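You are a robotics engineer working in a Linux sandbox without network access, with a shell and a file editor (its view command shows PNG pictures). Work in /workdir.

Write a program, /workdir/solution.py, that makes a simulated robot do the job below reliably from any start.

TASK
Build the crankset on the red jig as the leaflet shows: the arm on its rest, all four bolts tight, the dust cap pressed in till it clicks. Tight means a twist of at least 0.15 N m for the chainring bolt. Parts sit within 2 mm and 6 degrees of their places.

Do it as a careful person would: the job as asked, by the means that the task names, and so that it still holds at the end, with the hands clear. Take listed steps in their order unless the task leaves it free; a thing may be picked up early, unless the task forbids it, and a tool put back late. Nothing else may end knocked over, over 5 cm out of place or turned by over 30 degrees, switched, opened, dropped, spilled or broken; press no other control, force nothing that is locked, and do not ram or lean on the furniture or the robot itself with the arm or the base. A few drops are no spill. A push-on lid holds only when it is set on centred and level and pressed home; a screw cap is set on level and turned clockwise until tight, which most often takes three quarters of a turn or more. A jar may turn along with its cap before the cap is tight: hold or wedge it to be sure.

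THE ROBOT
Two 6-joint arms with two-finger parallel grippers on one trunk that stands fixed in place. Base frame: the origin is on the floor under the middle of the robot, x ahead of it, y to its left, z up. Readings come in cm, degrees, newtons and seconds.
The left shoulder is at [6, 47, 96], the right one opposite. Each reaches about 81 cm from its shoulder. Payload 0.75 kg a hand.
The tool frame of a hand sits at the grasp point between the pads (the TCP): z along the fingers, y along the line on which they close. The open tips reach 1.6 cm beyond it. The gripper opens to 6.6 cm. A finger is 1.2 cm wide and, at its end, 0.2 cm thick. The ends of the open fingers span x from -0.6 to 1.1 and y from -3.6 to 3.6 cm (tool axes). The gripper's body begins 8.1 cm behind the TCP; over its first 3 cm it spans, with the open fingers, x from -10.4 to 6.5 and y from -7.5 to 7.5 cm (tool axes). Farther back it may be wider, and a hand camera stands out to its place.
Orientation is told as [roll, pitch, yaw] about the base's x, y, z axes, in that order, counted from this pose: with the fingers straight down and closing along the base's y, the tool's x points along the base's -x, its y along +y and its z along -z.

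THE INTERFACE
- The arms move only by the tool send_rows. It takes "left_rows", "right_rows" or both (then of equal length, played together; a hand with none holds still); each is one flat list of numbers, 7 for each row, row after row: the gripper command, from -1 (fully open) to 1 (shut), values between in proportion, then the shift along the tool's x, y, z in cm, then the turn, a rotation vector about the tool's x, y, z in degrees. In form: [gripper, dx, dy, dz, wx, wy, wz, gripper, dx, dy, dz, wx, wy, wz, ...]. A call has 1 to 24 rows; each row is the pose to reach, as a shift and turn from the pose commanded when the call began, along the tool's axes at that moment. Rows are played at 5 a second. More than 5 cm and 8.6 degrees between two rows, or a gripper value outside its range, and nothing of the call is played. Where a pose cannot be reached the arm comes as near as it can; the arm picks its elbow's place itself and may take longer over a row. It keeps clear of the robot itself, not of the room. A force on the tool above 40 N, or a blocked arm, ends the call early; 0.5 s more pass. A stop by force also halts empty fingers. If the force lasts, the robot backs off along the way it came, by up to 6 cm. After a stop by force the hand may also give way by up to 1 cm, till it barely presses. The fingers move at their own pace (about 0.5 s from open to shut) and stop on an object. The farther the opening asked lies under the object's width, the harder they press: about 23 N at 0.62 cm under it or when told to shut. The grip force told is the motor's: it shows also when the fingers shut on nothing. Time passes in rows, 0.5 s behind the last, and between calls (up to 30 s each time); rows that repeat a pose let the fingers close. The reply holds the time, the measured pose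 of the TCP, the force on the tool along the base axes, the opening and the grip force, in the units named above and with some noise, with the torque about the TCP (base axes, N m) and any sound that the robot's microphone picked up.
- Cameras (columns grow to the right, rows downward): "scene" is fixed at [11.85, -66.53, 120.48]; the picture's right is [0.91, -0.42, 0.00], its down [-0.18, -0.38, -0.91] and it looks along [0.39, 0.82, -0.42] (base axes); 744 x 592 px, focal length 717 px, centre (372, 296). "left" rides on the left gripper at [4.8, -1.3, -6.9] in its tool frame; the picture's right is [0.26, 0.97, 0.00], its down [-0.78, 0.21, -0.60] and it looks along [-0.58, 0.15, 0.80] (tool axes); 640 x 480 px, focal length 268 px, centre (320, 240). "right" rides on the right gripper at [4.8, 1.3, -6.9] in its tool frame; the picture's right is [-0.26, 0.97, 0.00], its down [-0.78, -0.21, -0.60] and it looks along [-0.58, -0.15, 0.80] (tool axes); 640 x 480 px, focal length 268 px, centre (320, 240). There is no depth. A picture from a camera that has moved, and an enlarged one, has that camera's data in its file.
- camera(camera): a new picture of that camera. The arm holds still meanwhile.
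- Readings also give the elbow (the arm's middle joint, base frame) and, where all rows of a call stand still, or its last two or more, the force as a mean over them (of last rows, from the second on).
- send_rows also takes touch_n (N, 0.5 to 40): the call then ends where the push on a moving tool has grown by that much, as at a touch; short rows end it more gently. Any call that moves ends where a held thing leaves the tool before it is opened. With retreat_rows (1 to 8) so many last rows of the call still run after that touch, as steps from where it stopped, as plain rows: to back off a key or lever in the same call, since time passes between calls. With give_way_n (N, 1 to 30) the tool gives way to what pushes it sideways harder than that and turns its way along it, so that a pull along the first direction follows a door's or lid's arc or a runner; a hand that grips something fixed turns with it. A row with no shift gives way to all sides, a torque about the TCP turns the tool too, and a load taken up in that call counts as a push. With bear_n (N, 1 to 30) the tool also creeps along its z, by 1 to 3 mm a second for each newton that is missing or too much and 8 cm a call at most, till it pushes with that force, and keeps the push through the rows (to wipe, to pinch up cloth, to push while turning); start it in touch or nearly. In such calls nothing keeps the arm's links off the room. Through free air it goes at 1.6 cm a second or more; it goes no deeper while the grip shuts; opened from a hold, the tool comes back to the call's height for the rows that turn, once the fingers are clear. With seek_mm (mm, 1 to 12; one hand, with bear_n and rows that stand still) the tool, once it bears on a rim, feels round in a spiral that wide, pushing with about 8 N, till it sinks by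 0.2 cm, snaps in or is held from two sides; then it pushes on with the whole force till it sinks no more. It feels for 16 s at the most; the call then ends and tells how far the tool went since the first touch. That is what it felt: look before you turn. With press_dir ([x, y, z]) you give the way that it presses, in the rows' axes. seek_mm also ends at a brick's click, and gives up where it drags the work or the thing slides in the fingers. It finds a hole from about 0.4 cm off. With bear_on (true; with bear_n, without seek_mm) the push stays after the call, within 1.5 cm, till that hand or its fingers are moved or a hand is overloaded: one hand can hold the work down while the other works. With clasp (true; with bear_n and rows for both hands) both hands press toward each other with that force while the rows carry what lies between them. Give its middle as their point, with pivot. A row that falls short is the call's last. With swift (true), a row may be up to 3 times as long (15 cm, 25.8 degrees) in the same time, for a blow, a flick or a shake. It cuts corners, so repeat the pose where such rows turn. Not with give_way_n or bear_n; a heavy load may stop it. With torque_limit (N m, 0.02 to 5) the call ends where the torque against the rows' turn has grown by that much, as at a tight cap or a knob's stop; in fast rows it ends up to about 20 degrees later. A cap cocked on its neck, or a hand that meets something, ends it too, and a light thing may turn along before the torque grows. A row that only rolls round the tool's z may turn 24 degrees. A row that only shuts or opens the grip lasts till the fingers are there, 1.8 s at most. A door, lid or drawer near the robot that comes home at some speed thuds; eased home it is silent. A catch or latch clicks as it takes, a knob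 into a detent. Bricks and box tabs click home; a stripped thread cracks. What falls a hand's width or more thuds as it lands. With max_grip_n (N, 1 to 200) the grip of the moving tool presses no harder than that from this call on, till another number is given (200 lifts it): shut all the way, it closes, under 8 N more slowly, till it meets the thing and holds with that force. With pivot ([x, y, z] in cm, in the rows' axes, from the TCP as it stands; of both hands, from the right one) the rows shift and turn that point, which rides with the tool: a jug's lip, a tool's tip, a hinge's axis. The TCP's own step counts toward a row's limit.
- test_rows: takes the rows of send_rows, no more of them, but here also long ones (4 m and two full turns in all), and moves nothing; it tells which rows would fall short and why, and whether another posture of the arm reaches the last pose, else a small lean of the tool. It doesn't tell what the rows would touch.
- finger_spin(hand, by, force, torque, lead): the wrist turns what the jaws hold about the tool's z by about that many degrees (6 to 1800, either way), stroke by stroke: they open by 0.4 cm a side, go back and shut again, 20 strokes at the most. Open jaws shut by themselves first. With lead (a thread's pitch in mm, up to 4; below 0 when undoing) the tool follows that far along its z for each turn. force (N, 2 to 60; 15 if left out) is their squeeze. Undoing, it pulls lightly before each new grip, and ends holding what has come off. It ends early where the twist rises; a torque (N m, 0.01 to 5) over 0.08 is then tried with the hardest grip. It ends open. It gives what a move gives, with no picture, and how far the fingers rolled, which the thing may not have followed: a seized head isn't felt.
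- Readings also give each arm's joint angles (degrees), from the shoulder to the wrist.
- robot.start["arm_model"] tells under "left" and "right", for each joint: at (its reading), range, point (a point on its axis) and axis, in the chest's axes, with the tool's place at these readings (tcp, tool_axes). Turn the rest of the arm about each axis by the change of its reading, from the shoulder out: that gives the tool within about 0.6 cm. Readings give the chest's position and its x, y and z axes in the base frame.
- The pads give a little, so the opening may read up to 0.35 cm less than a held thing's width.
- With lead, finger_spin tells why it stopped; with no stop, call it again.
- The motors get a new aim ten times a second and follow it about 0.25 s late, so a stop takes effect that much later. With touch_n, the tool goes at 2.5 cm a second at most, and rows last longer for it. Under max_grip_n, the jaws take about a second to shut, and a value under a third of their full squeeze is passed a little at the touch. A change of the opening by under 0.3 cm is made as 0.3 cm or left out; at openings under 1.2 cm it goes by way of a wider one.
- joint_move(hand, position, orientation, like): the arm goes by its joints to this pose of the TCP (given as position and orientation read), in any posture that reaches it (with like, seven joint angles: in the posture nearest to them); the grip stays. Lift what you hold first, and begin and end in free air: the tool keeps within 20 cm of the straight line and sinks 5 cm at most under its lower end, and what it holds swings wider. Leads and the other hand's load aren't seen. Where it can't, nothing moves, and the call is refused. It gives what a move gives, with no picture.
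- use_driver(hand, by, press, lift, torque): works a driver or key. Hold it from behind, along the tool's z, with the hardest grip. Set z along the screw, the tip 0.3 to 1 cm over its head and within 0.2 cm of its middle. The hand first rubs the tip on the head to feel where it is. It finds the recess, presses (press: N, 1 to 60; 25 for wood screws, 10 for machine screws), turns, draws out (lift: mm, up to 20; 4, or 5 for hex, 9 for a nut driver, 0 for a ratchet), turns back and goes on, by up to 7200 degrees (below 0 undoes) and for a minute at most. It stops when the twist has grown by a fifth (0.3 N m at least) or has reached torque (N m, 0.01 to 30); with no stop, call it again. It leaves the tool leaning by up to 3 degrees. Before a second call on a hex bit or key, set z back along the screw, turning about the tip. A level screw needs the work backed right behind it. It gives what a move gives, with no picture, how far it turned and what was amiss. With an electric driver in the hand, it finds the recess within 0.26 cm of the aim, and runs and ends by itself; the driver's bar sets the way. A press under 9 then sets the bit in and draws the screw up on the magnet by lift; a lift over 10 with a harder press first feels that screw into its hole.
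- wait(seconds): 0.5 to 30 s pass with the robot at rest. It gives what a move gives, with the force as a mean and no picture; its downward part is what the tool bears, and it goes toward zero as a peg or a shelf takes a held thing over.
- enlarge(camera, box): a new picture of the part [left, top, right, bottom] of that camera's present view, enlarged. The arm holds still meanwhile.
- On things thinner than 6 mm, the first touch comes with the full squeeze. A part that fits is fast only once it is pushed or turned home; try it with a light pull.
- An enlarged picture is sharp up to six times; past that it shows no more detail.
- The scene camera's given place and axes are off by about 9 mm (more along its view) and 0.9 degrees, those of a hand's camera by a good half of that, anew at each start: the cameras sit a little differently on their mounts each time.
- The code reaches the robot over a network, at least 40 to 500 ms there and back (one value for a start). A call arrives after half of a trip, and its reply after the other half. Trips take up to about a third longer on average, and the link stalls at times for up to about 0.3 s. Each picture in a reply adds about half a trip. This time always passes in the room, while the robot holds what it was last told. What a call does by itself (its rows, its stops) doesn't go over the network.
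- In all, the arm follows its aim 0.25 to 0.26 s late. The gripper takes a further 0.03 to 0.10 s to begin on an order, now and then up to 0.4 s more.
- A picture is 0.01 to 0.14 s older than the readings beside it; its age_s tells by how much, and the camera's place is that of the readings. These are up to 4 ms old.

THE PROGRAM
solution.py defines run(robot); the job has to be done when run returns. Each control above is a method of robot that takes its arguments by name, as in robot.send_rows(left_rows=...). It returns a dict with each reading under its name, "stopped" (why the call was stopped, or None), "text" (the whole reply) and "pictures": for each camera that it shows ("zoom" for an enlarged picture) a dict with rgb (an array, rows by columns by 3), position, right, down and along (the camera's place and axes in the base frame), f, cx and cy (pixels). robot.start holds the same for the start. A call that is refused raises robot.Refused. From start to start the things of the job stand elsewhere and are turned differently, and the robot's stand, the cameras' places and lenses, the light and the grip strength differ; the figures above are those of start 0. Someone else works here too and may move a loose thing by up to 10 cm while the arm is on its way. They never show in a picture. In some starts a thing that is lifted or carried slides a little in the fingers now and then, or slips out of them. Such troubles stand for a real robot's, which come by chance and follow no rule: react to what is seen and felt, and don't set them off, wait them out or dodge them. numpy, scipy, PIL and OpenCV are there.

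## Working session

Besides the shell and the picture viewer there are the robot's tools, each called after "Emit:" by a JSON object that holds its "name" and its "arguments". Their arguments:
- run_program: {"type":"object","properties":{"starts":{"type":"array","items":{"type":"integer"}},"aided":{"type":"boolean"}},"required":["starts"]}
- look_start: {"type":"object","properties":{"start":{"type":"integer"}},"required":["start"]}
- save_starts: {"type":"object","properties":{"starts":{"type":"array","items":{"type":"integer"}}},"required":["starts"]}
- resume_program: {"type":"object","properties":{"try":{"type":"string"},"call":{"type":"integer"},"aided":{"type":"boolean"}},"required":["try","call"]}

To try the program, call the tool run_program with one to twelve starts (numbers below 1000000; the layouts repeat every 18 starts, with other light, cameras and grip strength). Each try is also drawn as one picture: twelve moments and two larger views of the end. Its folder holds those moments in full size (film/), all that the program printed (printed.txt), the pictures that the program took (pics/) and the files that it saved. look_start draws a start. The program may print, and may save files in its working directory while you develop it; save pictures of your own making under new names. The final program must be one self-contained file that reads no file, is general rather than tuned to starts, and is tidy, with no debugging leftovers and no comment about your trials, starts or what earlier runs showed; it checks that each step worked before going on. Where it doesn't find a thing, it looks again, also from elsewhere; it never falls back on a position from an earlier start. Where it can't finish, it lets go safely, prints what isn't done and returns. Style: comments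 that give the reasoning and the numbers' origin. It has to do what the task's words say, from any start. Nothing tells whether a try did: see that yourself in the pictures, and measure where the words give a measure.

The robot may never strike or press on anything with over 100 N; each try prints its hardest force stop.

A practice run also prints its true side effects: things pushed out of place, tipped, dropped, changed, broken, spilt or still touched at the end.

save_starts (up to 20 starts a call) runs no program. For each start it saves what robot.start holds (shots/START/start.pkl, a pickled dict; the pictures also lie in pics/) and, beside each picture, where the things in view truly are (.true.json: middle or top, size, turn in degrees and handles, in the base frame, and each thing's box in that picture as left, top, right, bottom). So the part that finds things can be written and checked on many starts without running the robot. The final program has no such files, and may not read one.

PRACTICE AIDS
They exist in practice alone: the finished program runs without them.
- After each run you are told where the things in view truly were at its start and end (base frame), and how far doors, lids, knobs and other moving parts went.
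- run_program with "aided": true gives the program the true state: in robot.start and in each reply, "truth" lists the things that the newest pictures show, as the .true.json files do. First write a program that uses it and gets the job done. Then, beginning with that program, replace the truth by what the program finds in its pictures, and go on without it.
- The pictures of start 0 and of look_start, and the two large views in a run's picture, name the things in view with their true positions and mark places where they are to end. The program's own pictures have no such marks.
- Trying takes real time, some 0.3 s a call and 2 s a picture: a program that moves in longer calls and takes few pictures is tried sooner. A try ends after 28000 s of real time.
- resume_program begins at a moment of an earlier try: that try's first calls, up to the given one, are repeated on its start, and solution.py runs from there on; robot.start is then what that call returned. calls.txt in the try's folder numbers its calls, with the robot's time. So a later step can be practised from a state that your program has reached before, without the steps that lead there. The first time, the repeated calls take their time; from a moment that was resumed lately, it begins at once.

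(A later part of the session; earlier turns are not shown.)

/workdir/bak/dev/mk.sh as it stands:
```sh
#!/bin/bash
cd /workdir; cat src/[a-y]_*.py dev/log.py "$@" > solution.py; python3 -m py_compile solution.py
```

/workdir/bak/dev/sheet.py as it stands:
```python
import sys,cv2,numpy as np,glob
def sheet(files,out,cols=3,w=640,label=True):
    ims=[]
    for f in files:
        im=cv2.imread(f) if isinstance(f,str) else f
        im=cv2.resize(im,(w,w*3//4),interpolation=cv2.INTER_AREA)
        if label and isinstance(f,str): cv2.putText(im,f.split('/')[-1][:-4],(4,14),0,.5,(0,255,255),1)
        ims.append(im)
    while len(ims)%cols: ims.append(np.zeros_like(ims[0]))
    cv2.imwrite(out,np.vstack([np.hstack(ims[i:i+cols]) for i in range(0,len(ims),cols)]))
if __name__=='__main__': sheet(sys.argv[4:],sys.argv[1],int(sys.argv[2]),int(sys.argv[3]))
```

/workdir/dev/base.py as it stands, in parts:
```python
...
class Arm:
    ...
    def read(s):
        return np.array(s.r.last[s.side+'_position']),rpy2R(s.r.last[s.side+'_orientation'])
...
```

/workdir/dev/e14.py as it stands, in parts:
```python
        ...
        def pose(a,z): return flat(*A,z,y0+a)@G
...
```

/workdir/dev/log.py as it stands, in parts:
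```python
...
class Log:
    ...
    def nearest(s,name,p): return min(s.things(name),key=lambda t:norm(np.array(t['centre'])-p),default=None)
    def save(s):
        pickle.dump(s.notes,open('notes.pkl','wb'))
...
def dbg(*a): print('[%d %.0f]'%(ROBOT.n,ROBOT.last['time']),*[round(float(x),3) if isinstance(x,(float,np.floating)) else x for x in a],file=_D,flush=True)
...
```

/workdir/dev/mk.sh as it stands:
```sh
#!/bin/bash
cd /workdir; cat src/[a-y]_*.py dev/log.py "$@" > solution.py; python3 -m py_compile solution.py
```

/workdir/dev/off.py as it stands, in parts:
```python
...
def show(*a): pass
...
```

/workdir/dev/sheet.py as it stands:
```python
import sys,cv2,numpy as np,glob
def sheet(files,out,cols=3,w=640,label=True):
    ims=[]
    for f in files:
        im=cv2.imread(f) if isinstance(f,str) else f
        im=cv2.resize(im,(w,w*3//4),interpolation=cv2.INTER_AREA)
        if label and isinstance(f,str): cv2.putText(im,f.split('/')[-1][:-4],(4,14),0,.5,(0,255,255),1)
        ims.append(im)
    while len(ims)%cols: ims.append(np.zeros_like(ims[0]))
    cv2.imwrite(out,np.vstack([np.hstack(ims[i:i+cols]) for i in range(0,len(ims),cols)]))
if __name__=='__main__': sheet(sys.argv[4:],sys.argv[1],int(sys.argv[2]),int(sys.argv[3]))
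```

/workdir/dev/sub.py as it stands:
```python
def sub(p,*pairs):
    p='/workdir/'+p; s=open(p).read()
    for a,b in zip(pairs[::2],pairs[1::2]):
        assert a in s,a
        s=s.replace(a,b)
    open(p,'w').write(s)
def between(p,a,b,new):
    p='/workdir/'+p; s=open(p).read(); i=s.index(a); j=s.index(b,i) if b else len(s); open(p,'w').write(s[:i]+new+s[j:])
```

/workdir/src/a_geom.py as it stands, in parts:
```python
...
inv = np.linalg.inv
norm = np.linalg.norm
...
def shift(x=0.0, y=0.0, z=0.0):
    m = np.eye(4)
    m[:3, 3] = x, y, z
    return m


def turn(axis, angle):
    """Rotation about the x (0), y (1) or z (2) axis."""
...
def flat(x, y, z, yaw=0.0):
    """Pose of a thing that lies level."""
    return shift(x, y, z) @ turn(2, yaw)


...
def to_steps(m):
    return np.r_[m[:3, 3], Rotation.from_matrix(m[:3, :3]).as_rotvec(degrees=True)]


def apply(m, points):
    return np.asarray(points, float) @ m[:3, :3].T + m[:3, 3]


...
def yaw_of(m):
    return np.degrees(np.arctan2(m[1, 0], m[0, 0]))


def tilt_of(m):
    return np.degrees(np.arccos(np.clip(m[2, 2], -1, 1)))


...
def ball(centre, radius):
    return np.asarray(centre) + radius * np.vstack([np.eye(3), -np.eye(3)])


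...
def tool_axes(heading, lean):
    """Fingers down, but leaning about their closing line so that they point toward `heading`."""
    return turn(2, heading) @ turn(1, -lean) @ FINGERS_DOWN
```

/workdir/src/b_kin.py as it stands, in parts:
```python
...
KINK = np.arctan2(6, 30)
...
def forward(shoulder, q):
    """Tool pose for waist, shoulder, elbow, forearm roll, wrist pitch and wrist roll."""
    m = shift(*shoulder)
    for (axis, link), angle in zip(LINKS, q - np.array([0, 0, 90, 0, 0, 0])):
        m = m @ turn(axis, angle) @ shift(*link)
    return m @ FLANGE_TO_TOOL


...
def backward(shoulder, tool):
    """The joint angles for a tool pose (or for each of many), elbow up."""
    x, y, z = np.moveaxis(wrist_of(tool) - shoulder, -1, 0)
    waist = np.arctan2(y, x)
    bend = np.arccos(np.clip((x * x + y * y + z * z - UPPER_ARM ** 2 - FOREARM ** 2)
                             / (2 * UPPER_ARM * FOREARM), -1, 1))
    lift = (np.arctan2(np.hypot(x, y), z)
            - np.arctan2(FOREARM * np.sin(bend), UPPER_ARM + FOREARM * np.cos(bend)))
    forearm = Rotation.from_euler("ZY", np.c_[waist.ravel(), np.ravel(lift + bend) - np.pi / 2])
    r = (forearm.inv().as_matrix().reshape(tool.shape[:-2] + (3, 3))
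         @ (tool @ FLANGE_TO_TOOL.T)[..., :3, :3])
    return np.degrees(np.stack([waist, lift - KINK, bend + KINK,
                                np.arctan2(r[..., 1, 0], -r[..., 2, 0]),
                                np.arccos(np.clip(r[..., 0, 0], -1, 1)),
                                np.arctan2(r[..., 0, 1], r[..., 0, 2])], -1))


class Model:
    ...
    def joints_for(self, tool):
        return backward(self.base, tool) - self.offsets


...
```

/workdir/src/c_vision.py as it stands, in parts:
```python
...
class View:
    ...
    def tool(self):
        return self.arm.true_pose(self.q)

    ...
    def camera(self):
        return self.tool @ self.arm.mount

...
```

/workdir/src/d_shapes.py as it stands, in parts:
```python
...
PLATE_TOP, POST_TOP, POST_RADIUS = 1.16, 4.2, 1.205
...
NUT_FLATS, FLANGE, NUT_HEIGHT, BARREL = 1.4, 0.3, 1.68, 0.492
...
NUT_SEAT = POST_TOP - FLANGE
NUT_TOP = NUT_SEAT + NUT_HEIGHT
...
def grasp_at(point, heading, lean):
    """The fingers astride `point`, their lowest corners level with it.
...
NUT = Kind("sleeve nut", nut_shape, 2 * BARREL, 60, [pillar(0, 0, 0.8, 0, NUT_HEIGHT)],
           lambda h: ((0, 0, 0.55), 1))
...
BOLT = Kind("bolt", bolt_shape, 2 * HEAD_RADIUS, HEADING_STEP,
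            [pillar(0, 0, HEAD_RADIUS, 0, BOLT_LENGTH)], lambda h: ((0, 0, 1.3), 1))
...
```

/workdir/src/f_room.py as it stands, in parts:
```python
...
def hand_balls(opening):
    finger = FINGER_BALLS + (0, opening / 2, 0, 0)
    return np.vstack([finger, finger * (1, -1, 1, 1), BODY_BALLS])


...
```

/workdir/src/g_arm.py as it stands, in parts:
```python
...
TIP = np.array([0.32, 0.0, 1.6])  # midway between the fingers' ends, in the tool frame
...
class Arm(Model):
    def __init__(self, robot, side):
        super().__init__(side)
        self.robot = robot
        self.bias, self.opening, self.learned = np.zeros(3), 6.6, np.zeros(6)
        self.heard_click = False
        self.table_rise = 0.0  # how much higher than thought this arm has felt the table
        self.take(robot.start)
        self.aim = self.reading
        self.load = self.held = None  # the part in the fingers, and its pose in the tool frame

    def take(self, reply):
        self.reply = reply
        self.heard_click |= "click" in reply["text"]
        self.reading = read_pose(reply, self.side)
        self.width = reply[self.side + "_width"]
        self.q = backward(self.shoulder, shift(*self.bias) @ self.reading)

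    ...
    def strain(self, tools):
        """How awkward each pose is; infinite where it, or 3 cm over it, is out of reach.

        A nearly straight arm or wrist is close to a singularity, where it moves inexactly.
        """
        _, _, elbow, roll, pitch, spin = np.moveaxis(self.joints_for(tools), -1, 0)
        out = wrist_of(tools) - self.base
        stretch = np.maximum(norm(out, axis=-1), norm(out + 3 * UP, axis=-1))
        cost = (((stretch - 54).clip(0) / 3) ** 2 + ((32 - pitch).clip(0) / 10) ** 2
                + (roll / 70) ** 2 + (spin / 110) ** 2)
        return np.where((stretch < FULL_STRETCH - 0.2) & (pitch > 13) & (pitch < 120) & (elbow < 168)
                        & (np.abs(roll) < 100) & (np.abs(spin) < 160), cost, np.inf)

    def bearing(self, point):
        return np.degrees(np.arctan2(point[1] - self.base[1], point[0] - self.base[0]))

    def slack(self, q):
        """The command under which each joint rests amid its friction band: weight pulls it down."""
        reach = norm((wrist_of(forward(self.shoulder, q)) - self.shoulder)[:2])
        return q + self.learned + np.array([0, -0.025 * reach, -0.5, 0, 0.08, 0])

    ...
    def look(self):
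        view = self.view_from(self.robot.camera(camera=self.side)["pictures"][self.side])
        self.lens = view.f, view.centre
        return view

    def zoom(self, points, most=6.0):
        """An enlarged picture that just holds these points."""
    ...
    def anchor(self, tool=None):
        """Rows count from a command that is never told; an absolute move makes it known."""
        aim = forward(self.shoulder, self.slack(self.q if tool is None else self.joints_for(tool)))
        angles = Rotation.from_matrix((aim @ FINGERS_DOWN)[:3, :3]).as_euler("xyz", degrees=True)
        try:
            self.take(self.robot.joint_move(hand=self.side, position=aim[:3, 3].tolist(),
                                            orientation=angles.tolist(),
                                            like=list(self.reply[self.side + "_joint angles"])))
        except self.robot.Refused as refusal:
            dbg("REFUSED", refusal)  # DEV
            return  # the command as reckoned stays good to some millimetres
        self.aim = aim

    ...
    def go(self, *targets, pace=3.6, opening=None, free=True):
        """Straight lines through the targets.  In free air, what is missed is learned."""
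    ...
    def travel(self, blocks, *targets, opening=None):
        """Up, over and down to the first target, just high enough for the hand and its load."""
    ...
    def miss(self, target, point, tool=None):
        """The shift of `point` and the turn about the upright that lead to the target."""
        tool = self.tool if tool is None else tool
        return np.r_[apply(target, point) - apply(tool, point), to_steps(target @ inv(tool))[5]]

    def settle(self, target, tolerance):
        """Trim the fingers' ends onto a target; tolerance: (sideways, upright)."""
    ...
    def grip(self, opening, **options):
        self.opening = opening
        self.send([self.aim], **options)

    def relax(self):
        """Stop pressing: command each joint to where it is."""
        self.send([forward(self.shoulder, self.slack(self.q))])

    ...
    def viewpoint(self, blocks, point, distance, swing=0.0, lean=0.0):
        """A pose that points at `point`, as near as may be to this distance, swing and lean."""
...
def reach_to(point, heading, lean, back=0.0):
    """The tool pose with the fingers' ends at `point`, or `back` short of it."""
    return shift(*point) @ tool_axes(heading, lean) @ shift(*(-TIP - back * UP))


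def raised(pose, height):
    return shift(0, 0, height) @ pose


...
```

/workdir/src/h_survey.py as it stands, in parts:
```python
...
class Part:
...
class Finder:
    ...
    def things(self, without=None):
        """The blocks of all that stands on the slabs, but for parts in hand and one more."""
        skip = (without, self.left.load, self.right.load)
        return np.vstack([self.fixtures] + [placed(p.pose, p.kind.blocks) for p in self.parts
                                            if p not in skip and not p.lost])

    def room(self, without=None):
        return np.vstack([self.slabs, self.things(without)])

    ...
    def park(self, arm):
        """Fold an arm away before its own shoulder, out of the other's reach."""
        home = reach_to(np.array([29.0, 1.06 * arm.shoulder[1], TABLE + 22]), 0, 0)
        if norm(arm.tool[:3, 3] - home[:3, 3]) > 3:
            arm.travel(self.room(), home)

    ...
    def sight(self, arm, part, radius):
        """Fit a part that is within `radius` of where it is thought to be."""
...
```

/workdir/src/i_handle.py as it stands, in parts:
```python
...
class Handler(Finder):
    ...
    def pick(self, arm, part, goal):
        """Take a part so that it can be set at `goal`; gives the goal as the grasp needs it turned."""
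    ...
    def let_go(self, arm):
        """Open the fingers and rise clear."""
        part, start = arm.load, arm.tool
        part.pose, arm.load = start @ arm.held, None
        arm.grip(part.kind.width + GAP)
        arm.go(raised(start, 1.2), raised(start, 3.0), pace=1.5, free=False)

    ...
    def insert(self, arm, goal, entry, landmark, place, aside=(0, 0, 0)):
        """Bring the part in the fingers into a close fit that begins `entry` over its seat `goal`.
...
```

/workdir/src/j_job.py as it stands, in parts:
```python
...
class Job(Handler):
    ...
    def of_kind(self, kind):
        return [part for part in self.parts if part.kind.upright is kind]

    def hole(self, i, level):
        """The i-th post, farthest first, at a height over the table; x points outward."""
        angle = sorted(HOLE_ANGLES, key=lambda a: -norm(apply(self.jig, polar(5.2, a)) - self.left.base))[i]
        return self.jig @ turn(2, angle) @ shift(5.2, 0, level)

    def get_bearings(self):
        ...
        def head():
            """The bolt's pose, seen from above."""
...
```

View /tmp/a.png

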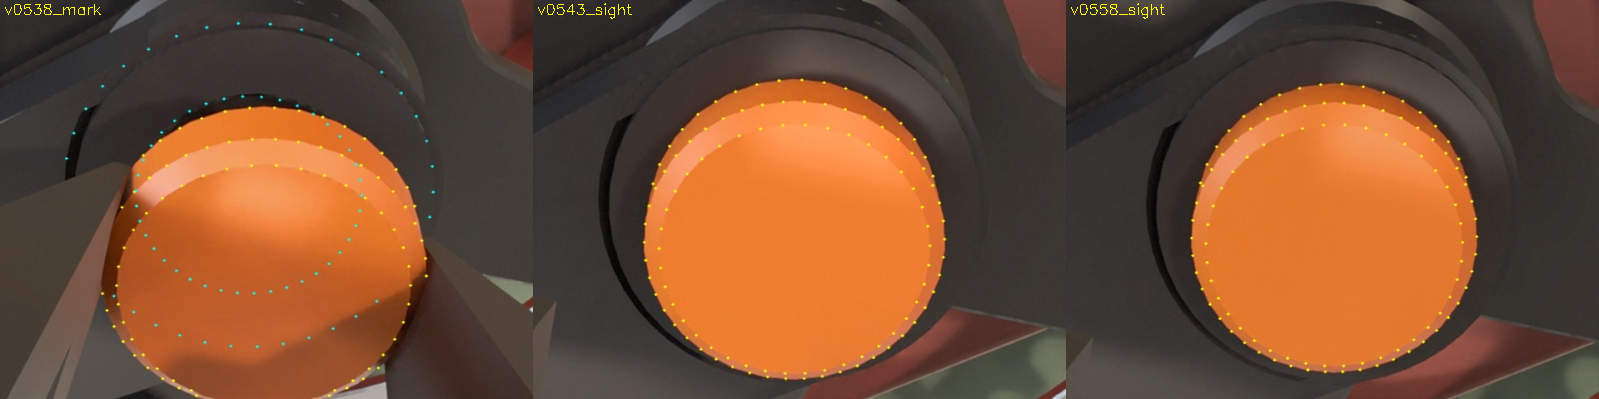

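```bash
cd /workdir && cp -r src bak/src_021
python3 - <<'E'
import sys; sys.path.insert(0,'dev')
from sub import *
sub('src/b_kin.py','''    return np.degrees(np.stack([waist, lift - KINK, bend + KINK,
                                np.arctan2(r[..., 1, 0], -r[..., 2, 0]),
                                np.arccos(np.clip(r[..., 0, 0], -1, 1)),
                                np.arctan2(r[..., 0, 1], r[..., 0, 2])], -1))''','''    s = np.where(r[..., 2, 0] > 0, -1, 1)  # the wrist bends down or up, as rolls the forearm less
    return np.degrees(np.stack([waist, lift - KINK, bend + KINK,
                                np.arctan2(s * r[..., 1, 0], -s * r[..., 2, 0]),
                                s * np.arccos(np.clip(r[..., 0, 0], -1, 1)),
                                np.arctan2(s * r[..., 0, 1], s * r[..., 0, 2])], -1))''')
sub('src/g_arm.py','''self.heard_click |= "click" in reply["text"]''','''self.heard_click |= any(word in str(reply.get("heard")) for word in ("click", "snap"))''',
'''        _, _, elbow, roll, pitch, spin = np.moveaxis(self.joints_for(tools), -1, 0)
''','''        _, _, elbow, roll, pitch, spin = np.moveaxis(self.joints_for(tools), -1, 0)
        pitch = pitch * self.bend
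''','''(np.abs(roll) < 100)''','''(np.abs(roll) < 85)''',
'''        self.heard_click = False
''','''        self.heard_click = False
        self.bend = 1  # the wrist is bent down; -1 while it is bent up, for the hex key
''','''        aim = forward(self.shoulder, self.slack(self.q if tool is None else self.joints_for(tool)))
''','''        q = self.slack(self.q if tool is None else self.joints_for(tool))
        aim, mirror = forward(self.shoulder, q), 1 if self.side == "right" else -1
        like = np.insert(q * (mirror, 1, 1, mirror, 1, mirror), 2, 0)  # as the readings count them
''','''                                            orientation=angles.tolist(),
                                            like=list(self.reply[self.side + "_joint angles"])))''','''                                            orientation=angles.tolist(), like=like.tolist()))''')
E
cat > /tmp/t.py <<'E'
exec(open('/workdir/dev/off.py').read())
GL=shift(0,0,10.9)@tool_axes(0,0)@shift(0,0,-.7)
for lean in (65,70,75,80,85):
  for x in (-1.8,-2.2,-2.6):
    GR=grasp_at(np.array([x,0,10.45]),0,lean); a=hand_balls(3.4); b=hand_balls(3.4)
    d=norm(apply(GL,a[:,:3])[:,None]-apply(GR,b[:,:3]),axis=-1)-a[:,3:]-b[:,3]; i=np.unravel_index(d.argmin(),d.shape); print(lean,x,round(d.min(),2),i,round(d[14:].min(),2),end=' | ')
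  print()
E
python3 /tmp/t.py | sed 's/np.int64//g'
```

```text
65 -1.8 0.2 ((19), (21)) 0.2 | 65 -2.2 0.45 ((19), (21)) 0.45 | 65 -2.6 0.72 ((19), (21)) 0.72 | 
70 -1.8 0.51 ((3), (0)) 0.51 | 70 -2.2 0.82 ((19), (21)) 0.82 | 70 -2.6 1.14 ((19), (21)) 1.14 | 
75 -1.8 0.56 ((3), (0)) 0.97 | 75 -2.2 0.95 ((3), (0)) 1.31 | 75 -2.6 1.35 ((3), (0)) 1.67 | 
80 -1.8 0.61 ((3), (0)) 1.54 | 80 -2.2 1.01 ((3), (0)) 1.91 | 80 -2.6 1.4 ((3), (0)) 2.29 | 
85 -1.8 0.67 ((3), (0)) 2.2 | 85 -2.2 1.06 ((3), (0)) 2.59 | 85 -2.6 1.46 ((3), (0)) 2.98 | 
```

```bash
cd /workdir && cat > dev/e16.py <<'E'
import traceback
def T(name,p): 
    t=ROBOT.nearest(name,np.array(p)); return t and (np.array(t['centre']),t['yaw'],t['tilt'])
def extra(r): return [l for l in r['text'].split('\n') if l and not l.startswith(('left','right','chest','time'))]
def run(robot):
    robot=Log(robot)
    try:
        H=Job(robot); R,L=H.right,H.left; nuts=robot.things('sleeve nut'); H.get_bearings()
        d=lambda t:norm(np.array(t['centre'])-L.base); nuts.sort(key=d)
        nut=Part(NUT,flat(*nuts[0]['centre'][:2],74+1.7*(nuts[0]['centre'][2]>75.6))); H.parts.append(nut); H.parts.sort(key=lambda p:norm(p.pose[:3,3]-L.base))
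        K=H.board@flat(13.5,5.5,1.7,90); keyp=apply(K,(0,0,6))
        for dist,sw,ln,pt in((9,-50,25,9),(9,40,15,9),(8,0,10,11)):
            R.travel(H.room(),R.viewpoint(H.room(),apply(K,(0,0,pt)),dist,sw,ln)); v=R.look(); show('key',v); show('key',R.zoom(ball(apply(K,(0,0,7.5)),5)))
        show('hole',R.zoom(ball(apply(K,(0,0,4.3)),1.5)))
        dbg('key truth',robot.nearest('t-handle hex key',keyp),K[:3,3])
        h=2; post=flat(*H.hole(h,POST_TOP)[:3,3],yaw_of(H.jig))
        goal=H.pick(L,nut,post@flat(0,0,-FLANGE,30)); H.insert(L,goal,FLANGE,post_shape,post); L.relax(); H.let_go(L); nut.pose=goal
        part=H.of_kind(BOLT)[0]; goal=H.pick(L,part,H.hole(h,NUT_TOP-.3)); H.insert(L,goal,.3,barrel_shape,H.hole(h,NUT_SEAT)); L.relax(); H.let_go(L); part.pose=goal
        f=H.sight(L,part,.4); head=apply(f.pose,(0,0,1.9)); dbg('bolt',T('chainring bolt',head),head)
        H.park(L); H.park(R)
        R.bend=-1; R.anchor(reach_to(np.array([48,-50,104.]),-4,85)); dbg('switched',R.q,R.reply['right_joint angles'])
        GR=grasp_at(np.array([-2.3,0,10.45]),0,82); GL=shift(0,0,10.9)@tool_axes(0,0)@shift(0,0,-.7)
        R.go(raised(K@GR,8),raised(K@GR,3.5),opening=3.4); dbg('hover',R.miss(raised(K@GR,3.5),TIP),R.learned); show('keyhover',R.look())
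        for i in range(2):
            R.go(raised(K@GR,2),raised(K@GR,1),K@GR,pace=1.5); dbg('at',R.miss(K@GR,TIP),to_steps(inv(K@GR)@R.tool),R.q)
        show('keyat',R.look()); R.grip(0); dbg('grip',R.width,R.reply['right_grip_force']); show('keyheld',R.look()); dbg(T('t-handle hex key',keyp))
        home=R.tool; R.go(raised(home,2),raised(home,6),pace=1.2,free=False); show('keyup',R.look()); dbg('up',R.miss(raised(home,6),TIP),T('t-handle hex key',keyp))
        best=min(((R.strain(P@GR)+L.strain(P@GL),i,P) for i,P in enumerate(flat(x,y,79,a) for x in np.arange(-8,1,2)+H.board[0,3]-3 for y in range(0,16,2) for a in range(20,100,10))),key=lambda x:x[:2]); P=best[2]; dbg('meet',best[0],P[:3,3],yaw_of(P))
        R.go(raised(home,9),raised(P@GR,6),P@GR); P=R.tool@inv(GR); dbg('R at',to_steps(inv(best[2])@P),R.q)
        L.go(raised(P@GL,9),raised(P@GL,4),opening=3.6); show('Lhover',L.look()); show('Rsee',R.look()); dbg(T('t-handle hex key',P[:3,3]),apply(P,(0,0,5.9)))
        L.go(raised(P@GL,2),P@GL,pace=1.5); dbg('L settle',L.settle(P@GL,(.15,.15))); show('Lat',L.look()); show('Rsee',R.look())
        L.grip(0); dbg('L grip',L.width); R.grip(3.6); R.go(R.tool@shift(0,0,-2),R.tool@shift(0,0,-7),pace=1.5,free=False); show('Lheld',L.look()); show('Rsee',R.look())
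        dbg('held',T('t-handle hex key',P[:3,3]),apply(L.tool@inv(GL),(0,0,5.9)),L.width)
        R.go(R.tool@shift(0,0,-6)@turn(1,15)); show('Rsee',R.look())
        def hand(z): return flat(*head[:2],head[2]+z,L.bearing(head))@GL
        L.go(raised(L.tool,6),hand(3),hand(.7)); L.settle(hand(.7),(.1,.1)); show('Lover',L.look())
        r=robot.camera(camera='scene'); k,b=T('t-handle hex key',head),T('chainring bolt',head); dbg('over',k,b,k[0]-b[0])
        for n in range(4):
            t0=L.reply['time']; r=robot.use_driver(hand='left',by=2600,press=10,lift=5,torque=.3); L.take(r); robot.camera(camera='scene')
            dbg('driver',r['time']-t0,extra(r),T('t-handle hex key',head),T('chainring bolt',head),L.miss(hand(0),inv(GL)[:3,3]),tilt_of(L.tool@inv(GL)))
            cv2.imwrite('t%d.jpg'%n,np.zeros((2,2),'u1'))
            if 'twist' in r['text'] and 'no stop' not in r['text'] and n: break
            L.aim=forward(L.shoulder,L.slack(L.q)); L.go(raised(L.tool,1.5),free=False); L.anchor(); L.go(hand(1.5),hand(.6)); L.settle(hand(.6),(.1,.1))
        L.aim=forward(L.shoulder,L.slack(L.q)); L.go(raised(L.tool,2),free=False); L.anchor(); show('Lheld',L.look())
        P=best[2]; L.go(raised(L.tool,4),raised(P@GL,6),P@GL); P=L.tool@inv(GL)
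        R.go(P@GR@shift(0,0,-8),P@GR@shift(0,0,-3)); show('Rsee',R.look()); R.go(P@GR,pace=1.5); dbg('R back',R.miss(P@GR,TIP)); R.grip(0); dbg(R.width)
        L.grip(3.6); L.go(raised(L.tool,2),raised(L.tool,6),pace=2,free=False); show('keyheld',R.look()); H.park(L)
        R.go(raised(R.tool,6),raised(home,9),raised(home,5.2)); show('keyup',R.look()); dbg('ret',T('t-handle hex key',keyp),R.miss(raised(home,5.2),inv(GR)[:3,3]))
        for n in range(4):
            R.go(raised(home,4.8),raised(home,3.8),pace=.4,free=False); m=R.miss(raised(home,3.8),inv(GR)[:3,3]); dbg('tap',m,R.reply['right_contact_force'])
        show('keyheld',R.look()); dbg(T('t-handle hex key',keyp)); R.grip(3.6); R.go(R.tool@shift(0,0,-4),free=False); show('end',R.look()); dbg(T('t-handle hex key',keyp))
    except Mishap as e: dbg('MISHAP',e)
    except Exception: print(traceback.format_exc()[-900:])
    finally: robot.save()
E
dev/mk.sh dev/e16.py
```

```text
(no output)
```

Emit:
{"name": "run_program", "arguments": {"starts": [1,13], "aided": true}}

```text
start 1: the program ran to its end; ended at 154 s after 110 calls; force stops 0; side effects: crk key is still touched; picture: runs/022_start1/film.png
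truly, at the start (base frame, cm): small chainring middle [50.9, 40.0, 77.0], turned -82.0 degrees; large chainring middle [48.3, 58.2, 77.0], turned -82.0 degrees; crank middle [52.9, -16.4, 77.8], turned -91.0 degrees; sleeve nut middle [32.9, 2.6, 74.8], turned -2.0 degrees; chainring spacer middle [44.7, -18.0, 76.9], turned -91.0 degrees; sleeve nut middle [33.3, 12.0, 74.8], turned -25.0 degrees; chainring spacer middle [44.6, -22.0, 76.9], turned -91.0 degrees; sleeve nut middle [35.0, -15.1, 74.8], turned 180.0 degrees; chainring spacer middle [44.6, -26.0, 76.9], turned -91.0 degrees; sleeve nut middle [41.5, -35.0, 76.5], turned 33.0 degrees; chainring spacer middle [44.5, -30.0, 76.9], turned -91.0 degrees; dust cap middle [36.2, -37.1, 74.6], turned 18.0 degrees; chainring bolt middle [40.6, -6.0, 76.9], turned -91.0 degrees; chainring bolt middle [40.6, -10.0, 76.9], turned -91.0 degrees; chainring bolt middle [44.8, -6.0, 76.9], turned -91.0 degrees; chainring bolt middle [44.8, -10.0, 76.9], turned -91.0 degrees
truly, at the end (base frame, cm): small chainring middle [50.9, 40.0, 77.0], turned -82.0 degrees; large chainring middle [48.3, 58.2, 77.0], turned -82.0 degrees; crank middle [52.9, -16.4, 77.8], turned -91.0 degrees; sleeve nut middle [32.9, 2.6, 74.8], turned -2.0 degrees; chainring spacer middle [44.6, -18.0, 76.9], turned -91.0 degrees; sleeve nut middle [49.3, 17.7, 78.8], turned -30.0 degrees; chainring spacer middle [44.6, -22.0, 76.9], turned -91.0 degrees; sleeve nut middle [35.0, -15.1, 74.8], turned 180.0 degrees; chainring spacer middle [44.6, -26.0, 76.9], turned -91.0 degrees; sleeve nut middle [41.5, -35.0, 76.5], turned 33.0 degrees; chainring spacer middle [44.5, -30.0, 76.9], turned -91.0 degrees; dust cap middle [36.2, -37.1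, 74.6], turned 18.0 degrees; chainring bolt middle [49.3, 17.7, 80.3], turned -75.0 degrees; chainring bolt middle [40.5, -9.9, 76.9], turned -91.0 degrees; chainring bolt middle [44.8, -6.0, 76.9], turned -91.0 degrees; chainring bolt middle [44.7, -10.0, 76.9], turned -91.0 degrees
Traceback (most recent call last):
  File "solution.py", line 2035, in run
    r=robot.camera(camera='scene'); k,b=T('t-handle hex key',head),T('chainring bolt',head); dbg('over',k,b,k[0]-b[0])
                                                                                                            ~^^^
TypeError: 'NoneType' object is not subscriptable

start 13: the program ran to its end; ended at 112 s after 85 calls; force stops 0; side effects: crk key is still touched; picture: runs/022_start13/film.png
truly, at the start (base frame, cm): small chainring middle [47.7, 37.6, 77.0], turned -85.0 degrees; large chainring middle [46.2, 55.9, 77.0], turned -85.0 degrees; crank middle [47.2, -17.0, 77.8], turned -88.0 degrees; sleeve nut middle [27.9, -7.3, 74.8], turned -99.0 degrees; chainring spacer middle [39.1, -19.0, 76.9], turned -88.0 degrees; sleeve nut middle [29.3, -13.7, 74.8], turned 100.0 degrees; chainring spacer middle [39.2, -23.0, 76.9], turned -88.0 degrees; sleeve nut middle [43.7, -38.8, 74.8], turned 18.0 degrees; chainring spacer middle [39.4, -27.0, 76.9], turned -88.0 degrees; sleeve nut middle [35.0, -34.0, 76.5], turned 16.0 degrees; chainring spacer middle [39.5, -31.0, 76.9], turned -88.0 degrees; dust cap middle [31.4, -0.1, 74.6], turned 8.0 degrees; chainring bolt middle [34.5, -7.2, 76.9], turned -88.0 degrees; chainring bolt middle [34.6, -11.2, 76.9], turned -88.0 degrees; chainring bolt middle [38.7, -7.0, 76.9], turned -88.0 degrees; chainring bolt middle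 [38.8, -11.0, 76.9], turned -88.0 degrees
truly, at the end (base frame, cm): small chainring middle [47.7, 37.6, 77.0], turned -85.0 degrees; large chainring middle [46.2, 55.9, 77.0], turned -85.0 degrees; crank middle [47.2, -17.0, 77.8], turned -88.0 degrees; sleeve nut middle [44.3, 12.7, 78.8], turned -90.0 degrees; chainring spacer middle [39.1, -19.0, 76.9], turned -88.0 degrees; sleeve nut middle [29.3, -13.7, 74.8], turned 100.0 degrees; chainring spacer middle [39.2, -23.0, 76.9], turned -88.0 degrees; sleeve nut middle [43.7, -38.8, 74.8], turned 18.0 degrees; chainring spacer middle [39.4, -27.0, 76.9], turned -88.0 degrees; sleeve nut middle [35.0, -34.0, 76.5], turned 16.0 degrees; chainring spacer middle [39.5, -31.0, 76.9], turned -88.0 degrees; dust cap middle [31.4, -0.1, 74.6], turned 8.0 degrees; chainring bolt middle [44.3, 12.7, 80.3], turned -63.0 degrees; chainring bolt middle [34.6, -11.2, 76.9], turned -88.0 degrees; chainring bolt middle [38.7, -7.0, 76.9], turned -88.0 degrees; chainring bolt middle [38.8, -11.0, 76.9], turned -88.0 degrees
Traceback (most recent call last):
  File "solution.py", line 2035, in run
    r=robot.camera(camera='scene'); k,b=T('t-handle hex key',head),T('chainring bolt',head); dbg('over',k,b,k[0]-b[0])
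                                                                                                            ~^^^
TypeError: 'NoneType' object is not subscriptable
```

```bash
cd /workdir; grep -v "tap\|plan\|sight\|load\|mark" runs/022_start1/dbg.txt | cut -c1-260 | tail -17; grep -v "tap\|plan\|sight\|load\|mark" runs/022_start13/dbg.txt | cut -c1-200 | tail -13; cd runs/022_start1; ls v*.jpg | tr '\n' ' '; rm -f /tmp/a.png; python3 ../../dev/sheet.py /tmp/a.png 4 400 $(ls v*key*.jpg v*hole*.jpg v*Lh*.jpg v*Rsee*.jpg v*Lat*.jpg v*Lover*.jpg| sort)
```

```text
[28 36] key truth {'name': 't-handle hex key', 'centre': [53.6, -33.6, 81.6], 'size': [1.8, 8.0, 11.8], 'yaw': -91.0, 'tilt': 0, 'foot_top_z': [75.7, 87.5]} [ 53.52 -33.47  75.7 ]
[33 44]   gripped [0.04 0.06 0.09 0.18] width 0.87 33.0
[68 92]   gripped [-0.04  0.02  0.14  0.14] width 1.15 33.1
[77 104] bolt (array([49.3, 17.7, 80.3]), -75.0, 0) [49.01 17.85 81.35]
[79 110] switched [ -4.47 -13.92 145.88  -0.46 -36.86  -1.73] [-4.6, -13.8, 0.0, 145.9, -0.6, -36.9, -1.6]
[80 113] hover [-0.06  0.01  0.32 -0.11] [ 0.03  0.1   0.27  0.05 -0.41 -0.02]
[82 115] at [ 0.08 -0.06  0.29 -0.15] [ 0.29  0.06 -0.04 -0.13  0.35 -0.17] [ 29.89  30.67 135.14  32.36 -69.38  -9.53]
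[83 117] at [-0.01  0.19  0.16  0.54] [ 0.16 -0.17  0.04  0.56  0.14 -0.09] [ 29.82  30.61 135.    33.03 -69.5   -9.79]
[85 118] grip 1.68 33.2
[86 118] (array([ 53.6, -33.5,  81.6]), -91.0, 0)
[88 121] up [ 0.06  0.13 -0.11  0.06] (array([ 53.5, -33.6,  87.7]), -91.0, 0)
[88 121] meet 0.832 [43.17 14.   79.  ] 50.0
[89 126] R at [-0.08  0.32 -0.25  0.07  0.25  0.07] [ 63.1   45.74  84.93  23.1  -34.33 -19.24]
[92 130] (array([42.9, 14.2, 84.7]), -40.0, 0) [42.89 14.16 84.65]
[94 134] L settle [ 0.05 -0.04  0.08 -0.19]
[97 136] L grip 1.7
[101 140] held (array([43.2, 14. , 84.6]), -40.0, 0) [42.86 14.2  84.37] 1.7
[55 73] switched [ -5.06 -11.88 143.98  -0.96 -33.71   0.46] [-5.0, -11.7, 0.0, 143.9, -1.0, -33.7, 0.4]
[56 76] hover [ 0.08 -0.18  0.36 -0.42] [-0.03  0.27  0.13  0.09 -0.36  0.06]
[58 77] at [-0.14  0.24  0.29  0.42] [ 0.26 -0.23  0.18  0.42  0.36  0.02] [ 29.26  28.48 143.75  29.9  -71.37  -4.96]
[59 79] at [-0.01 -0.07  0.26 -0.3 ] [ 0.25  0.06  0.05 -0.27  0.25 -0.17] [ 29.51  28.46 143.93  29.42 -71.6   -4.91]
[61 80] grip 1.71 27.7
[62 80] None
[64 83] up [ 0.14  0.15 -0.17  0.34] None
[64 83] meet 0.853 [39.93 10.   79.  ] 50.0
[65 88] R at [-0.15 -0.   -0.23  0.3   0.29 -0.24] [ 62.68  38.85  99.65  20.49 -38.21 -13.69]
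[68 92] None [39.88  9.89 84.67]
[71 97] L settle [-0.05 -0.01 -0.14 -0.06]
[74 98] L grip 1.74
[78 102] held None [39.82  9.9  84.6 ] 1.74
v0020_key.jpg v0021_key.jpg v0023_key.jpg v0024_key.jpg v0026_key.jpg v0027_key.jpg v0028_hole.jpg v0031_sight.jpg v0036_load.jpg v0036_mark.jpg v0043_load.jpg v0043_mark.jpg v0050_load.jpg v0050_mark.jpg v0057_load.jpg v0057_mark.jpg v0064_sight.jpg v0071_load.jpg v0071_mark.jpg v0077_sight.jpg v0081_keyhover.jpg v0084_keyat.jpg v0086_keyheld.jpg v0088_keyup.jpg v0091_Lhover.jpg v0092_Rsee.jpg v0095_Lat.jpg v0096_Rsee.jpg v0100_Lheld.jpg v0101_Rsee.jpg v0103_Rsee.jpg v0109_Lover.jpg 
```

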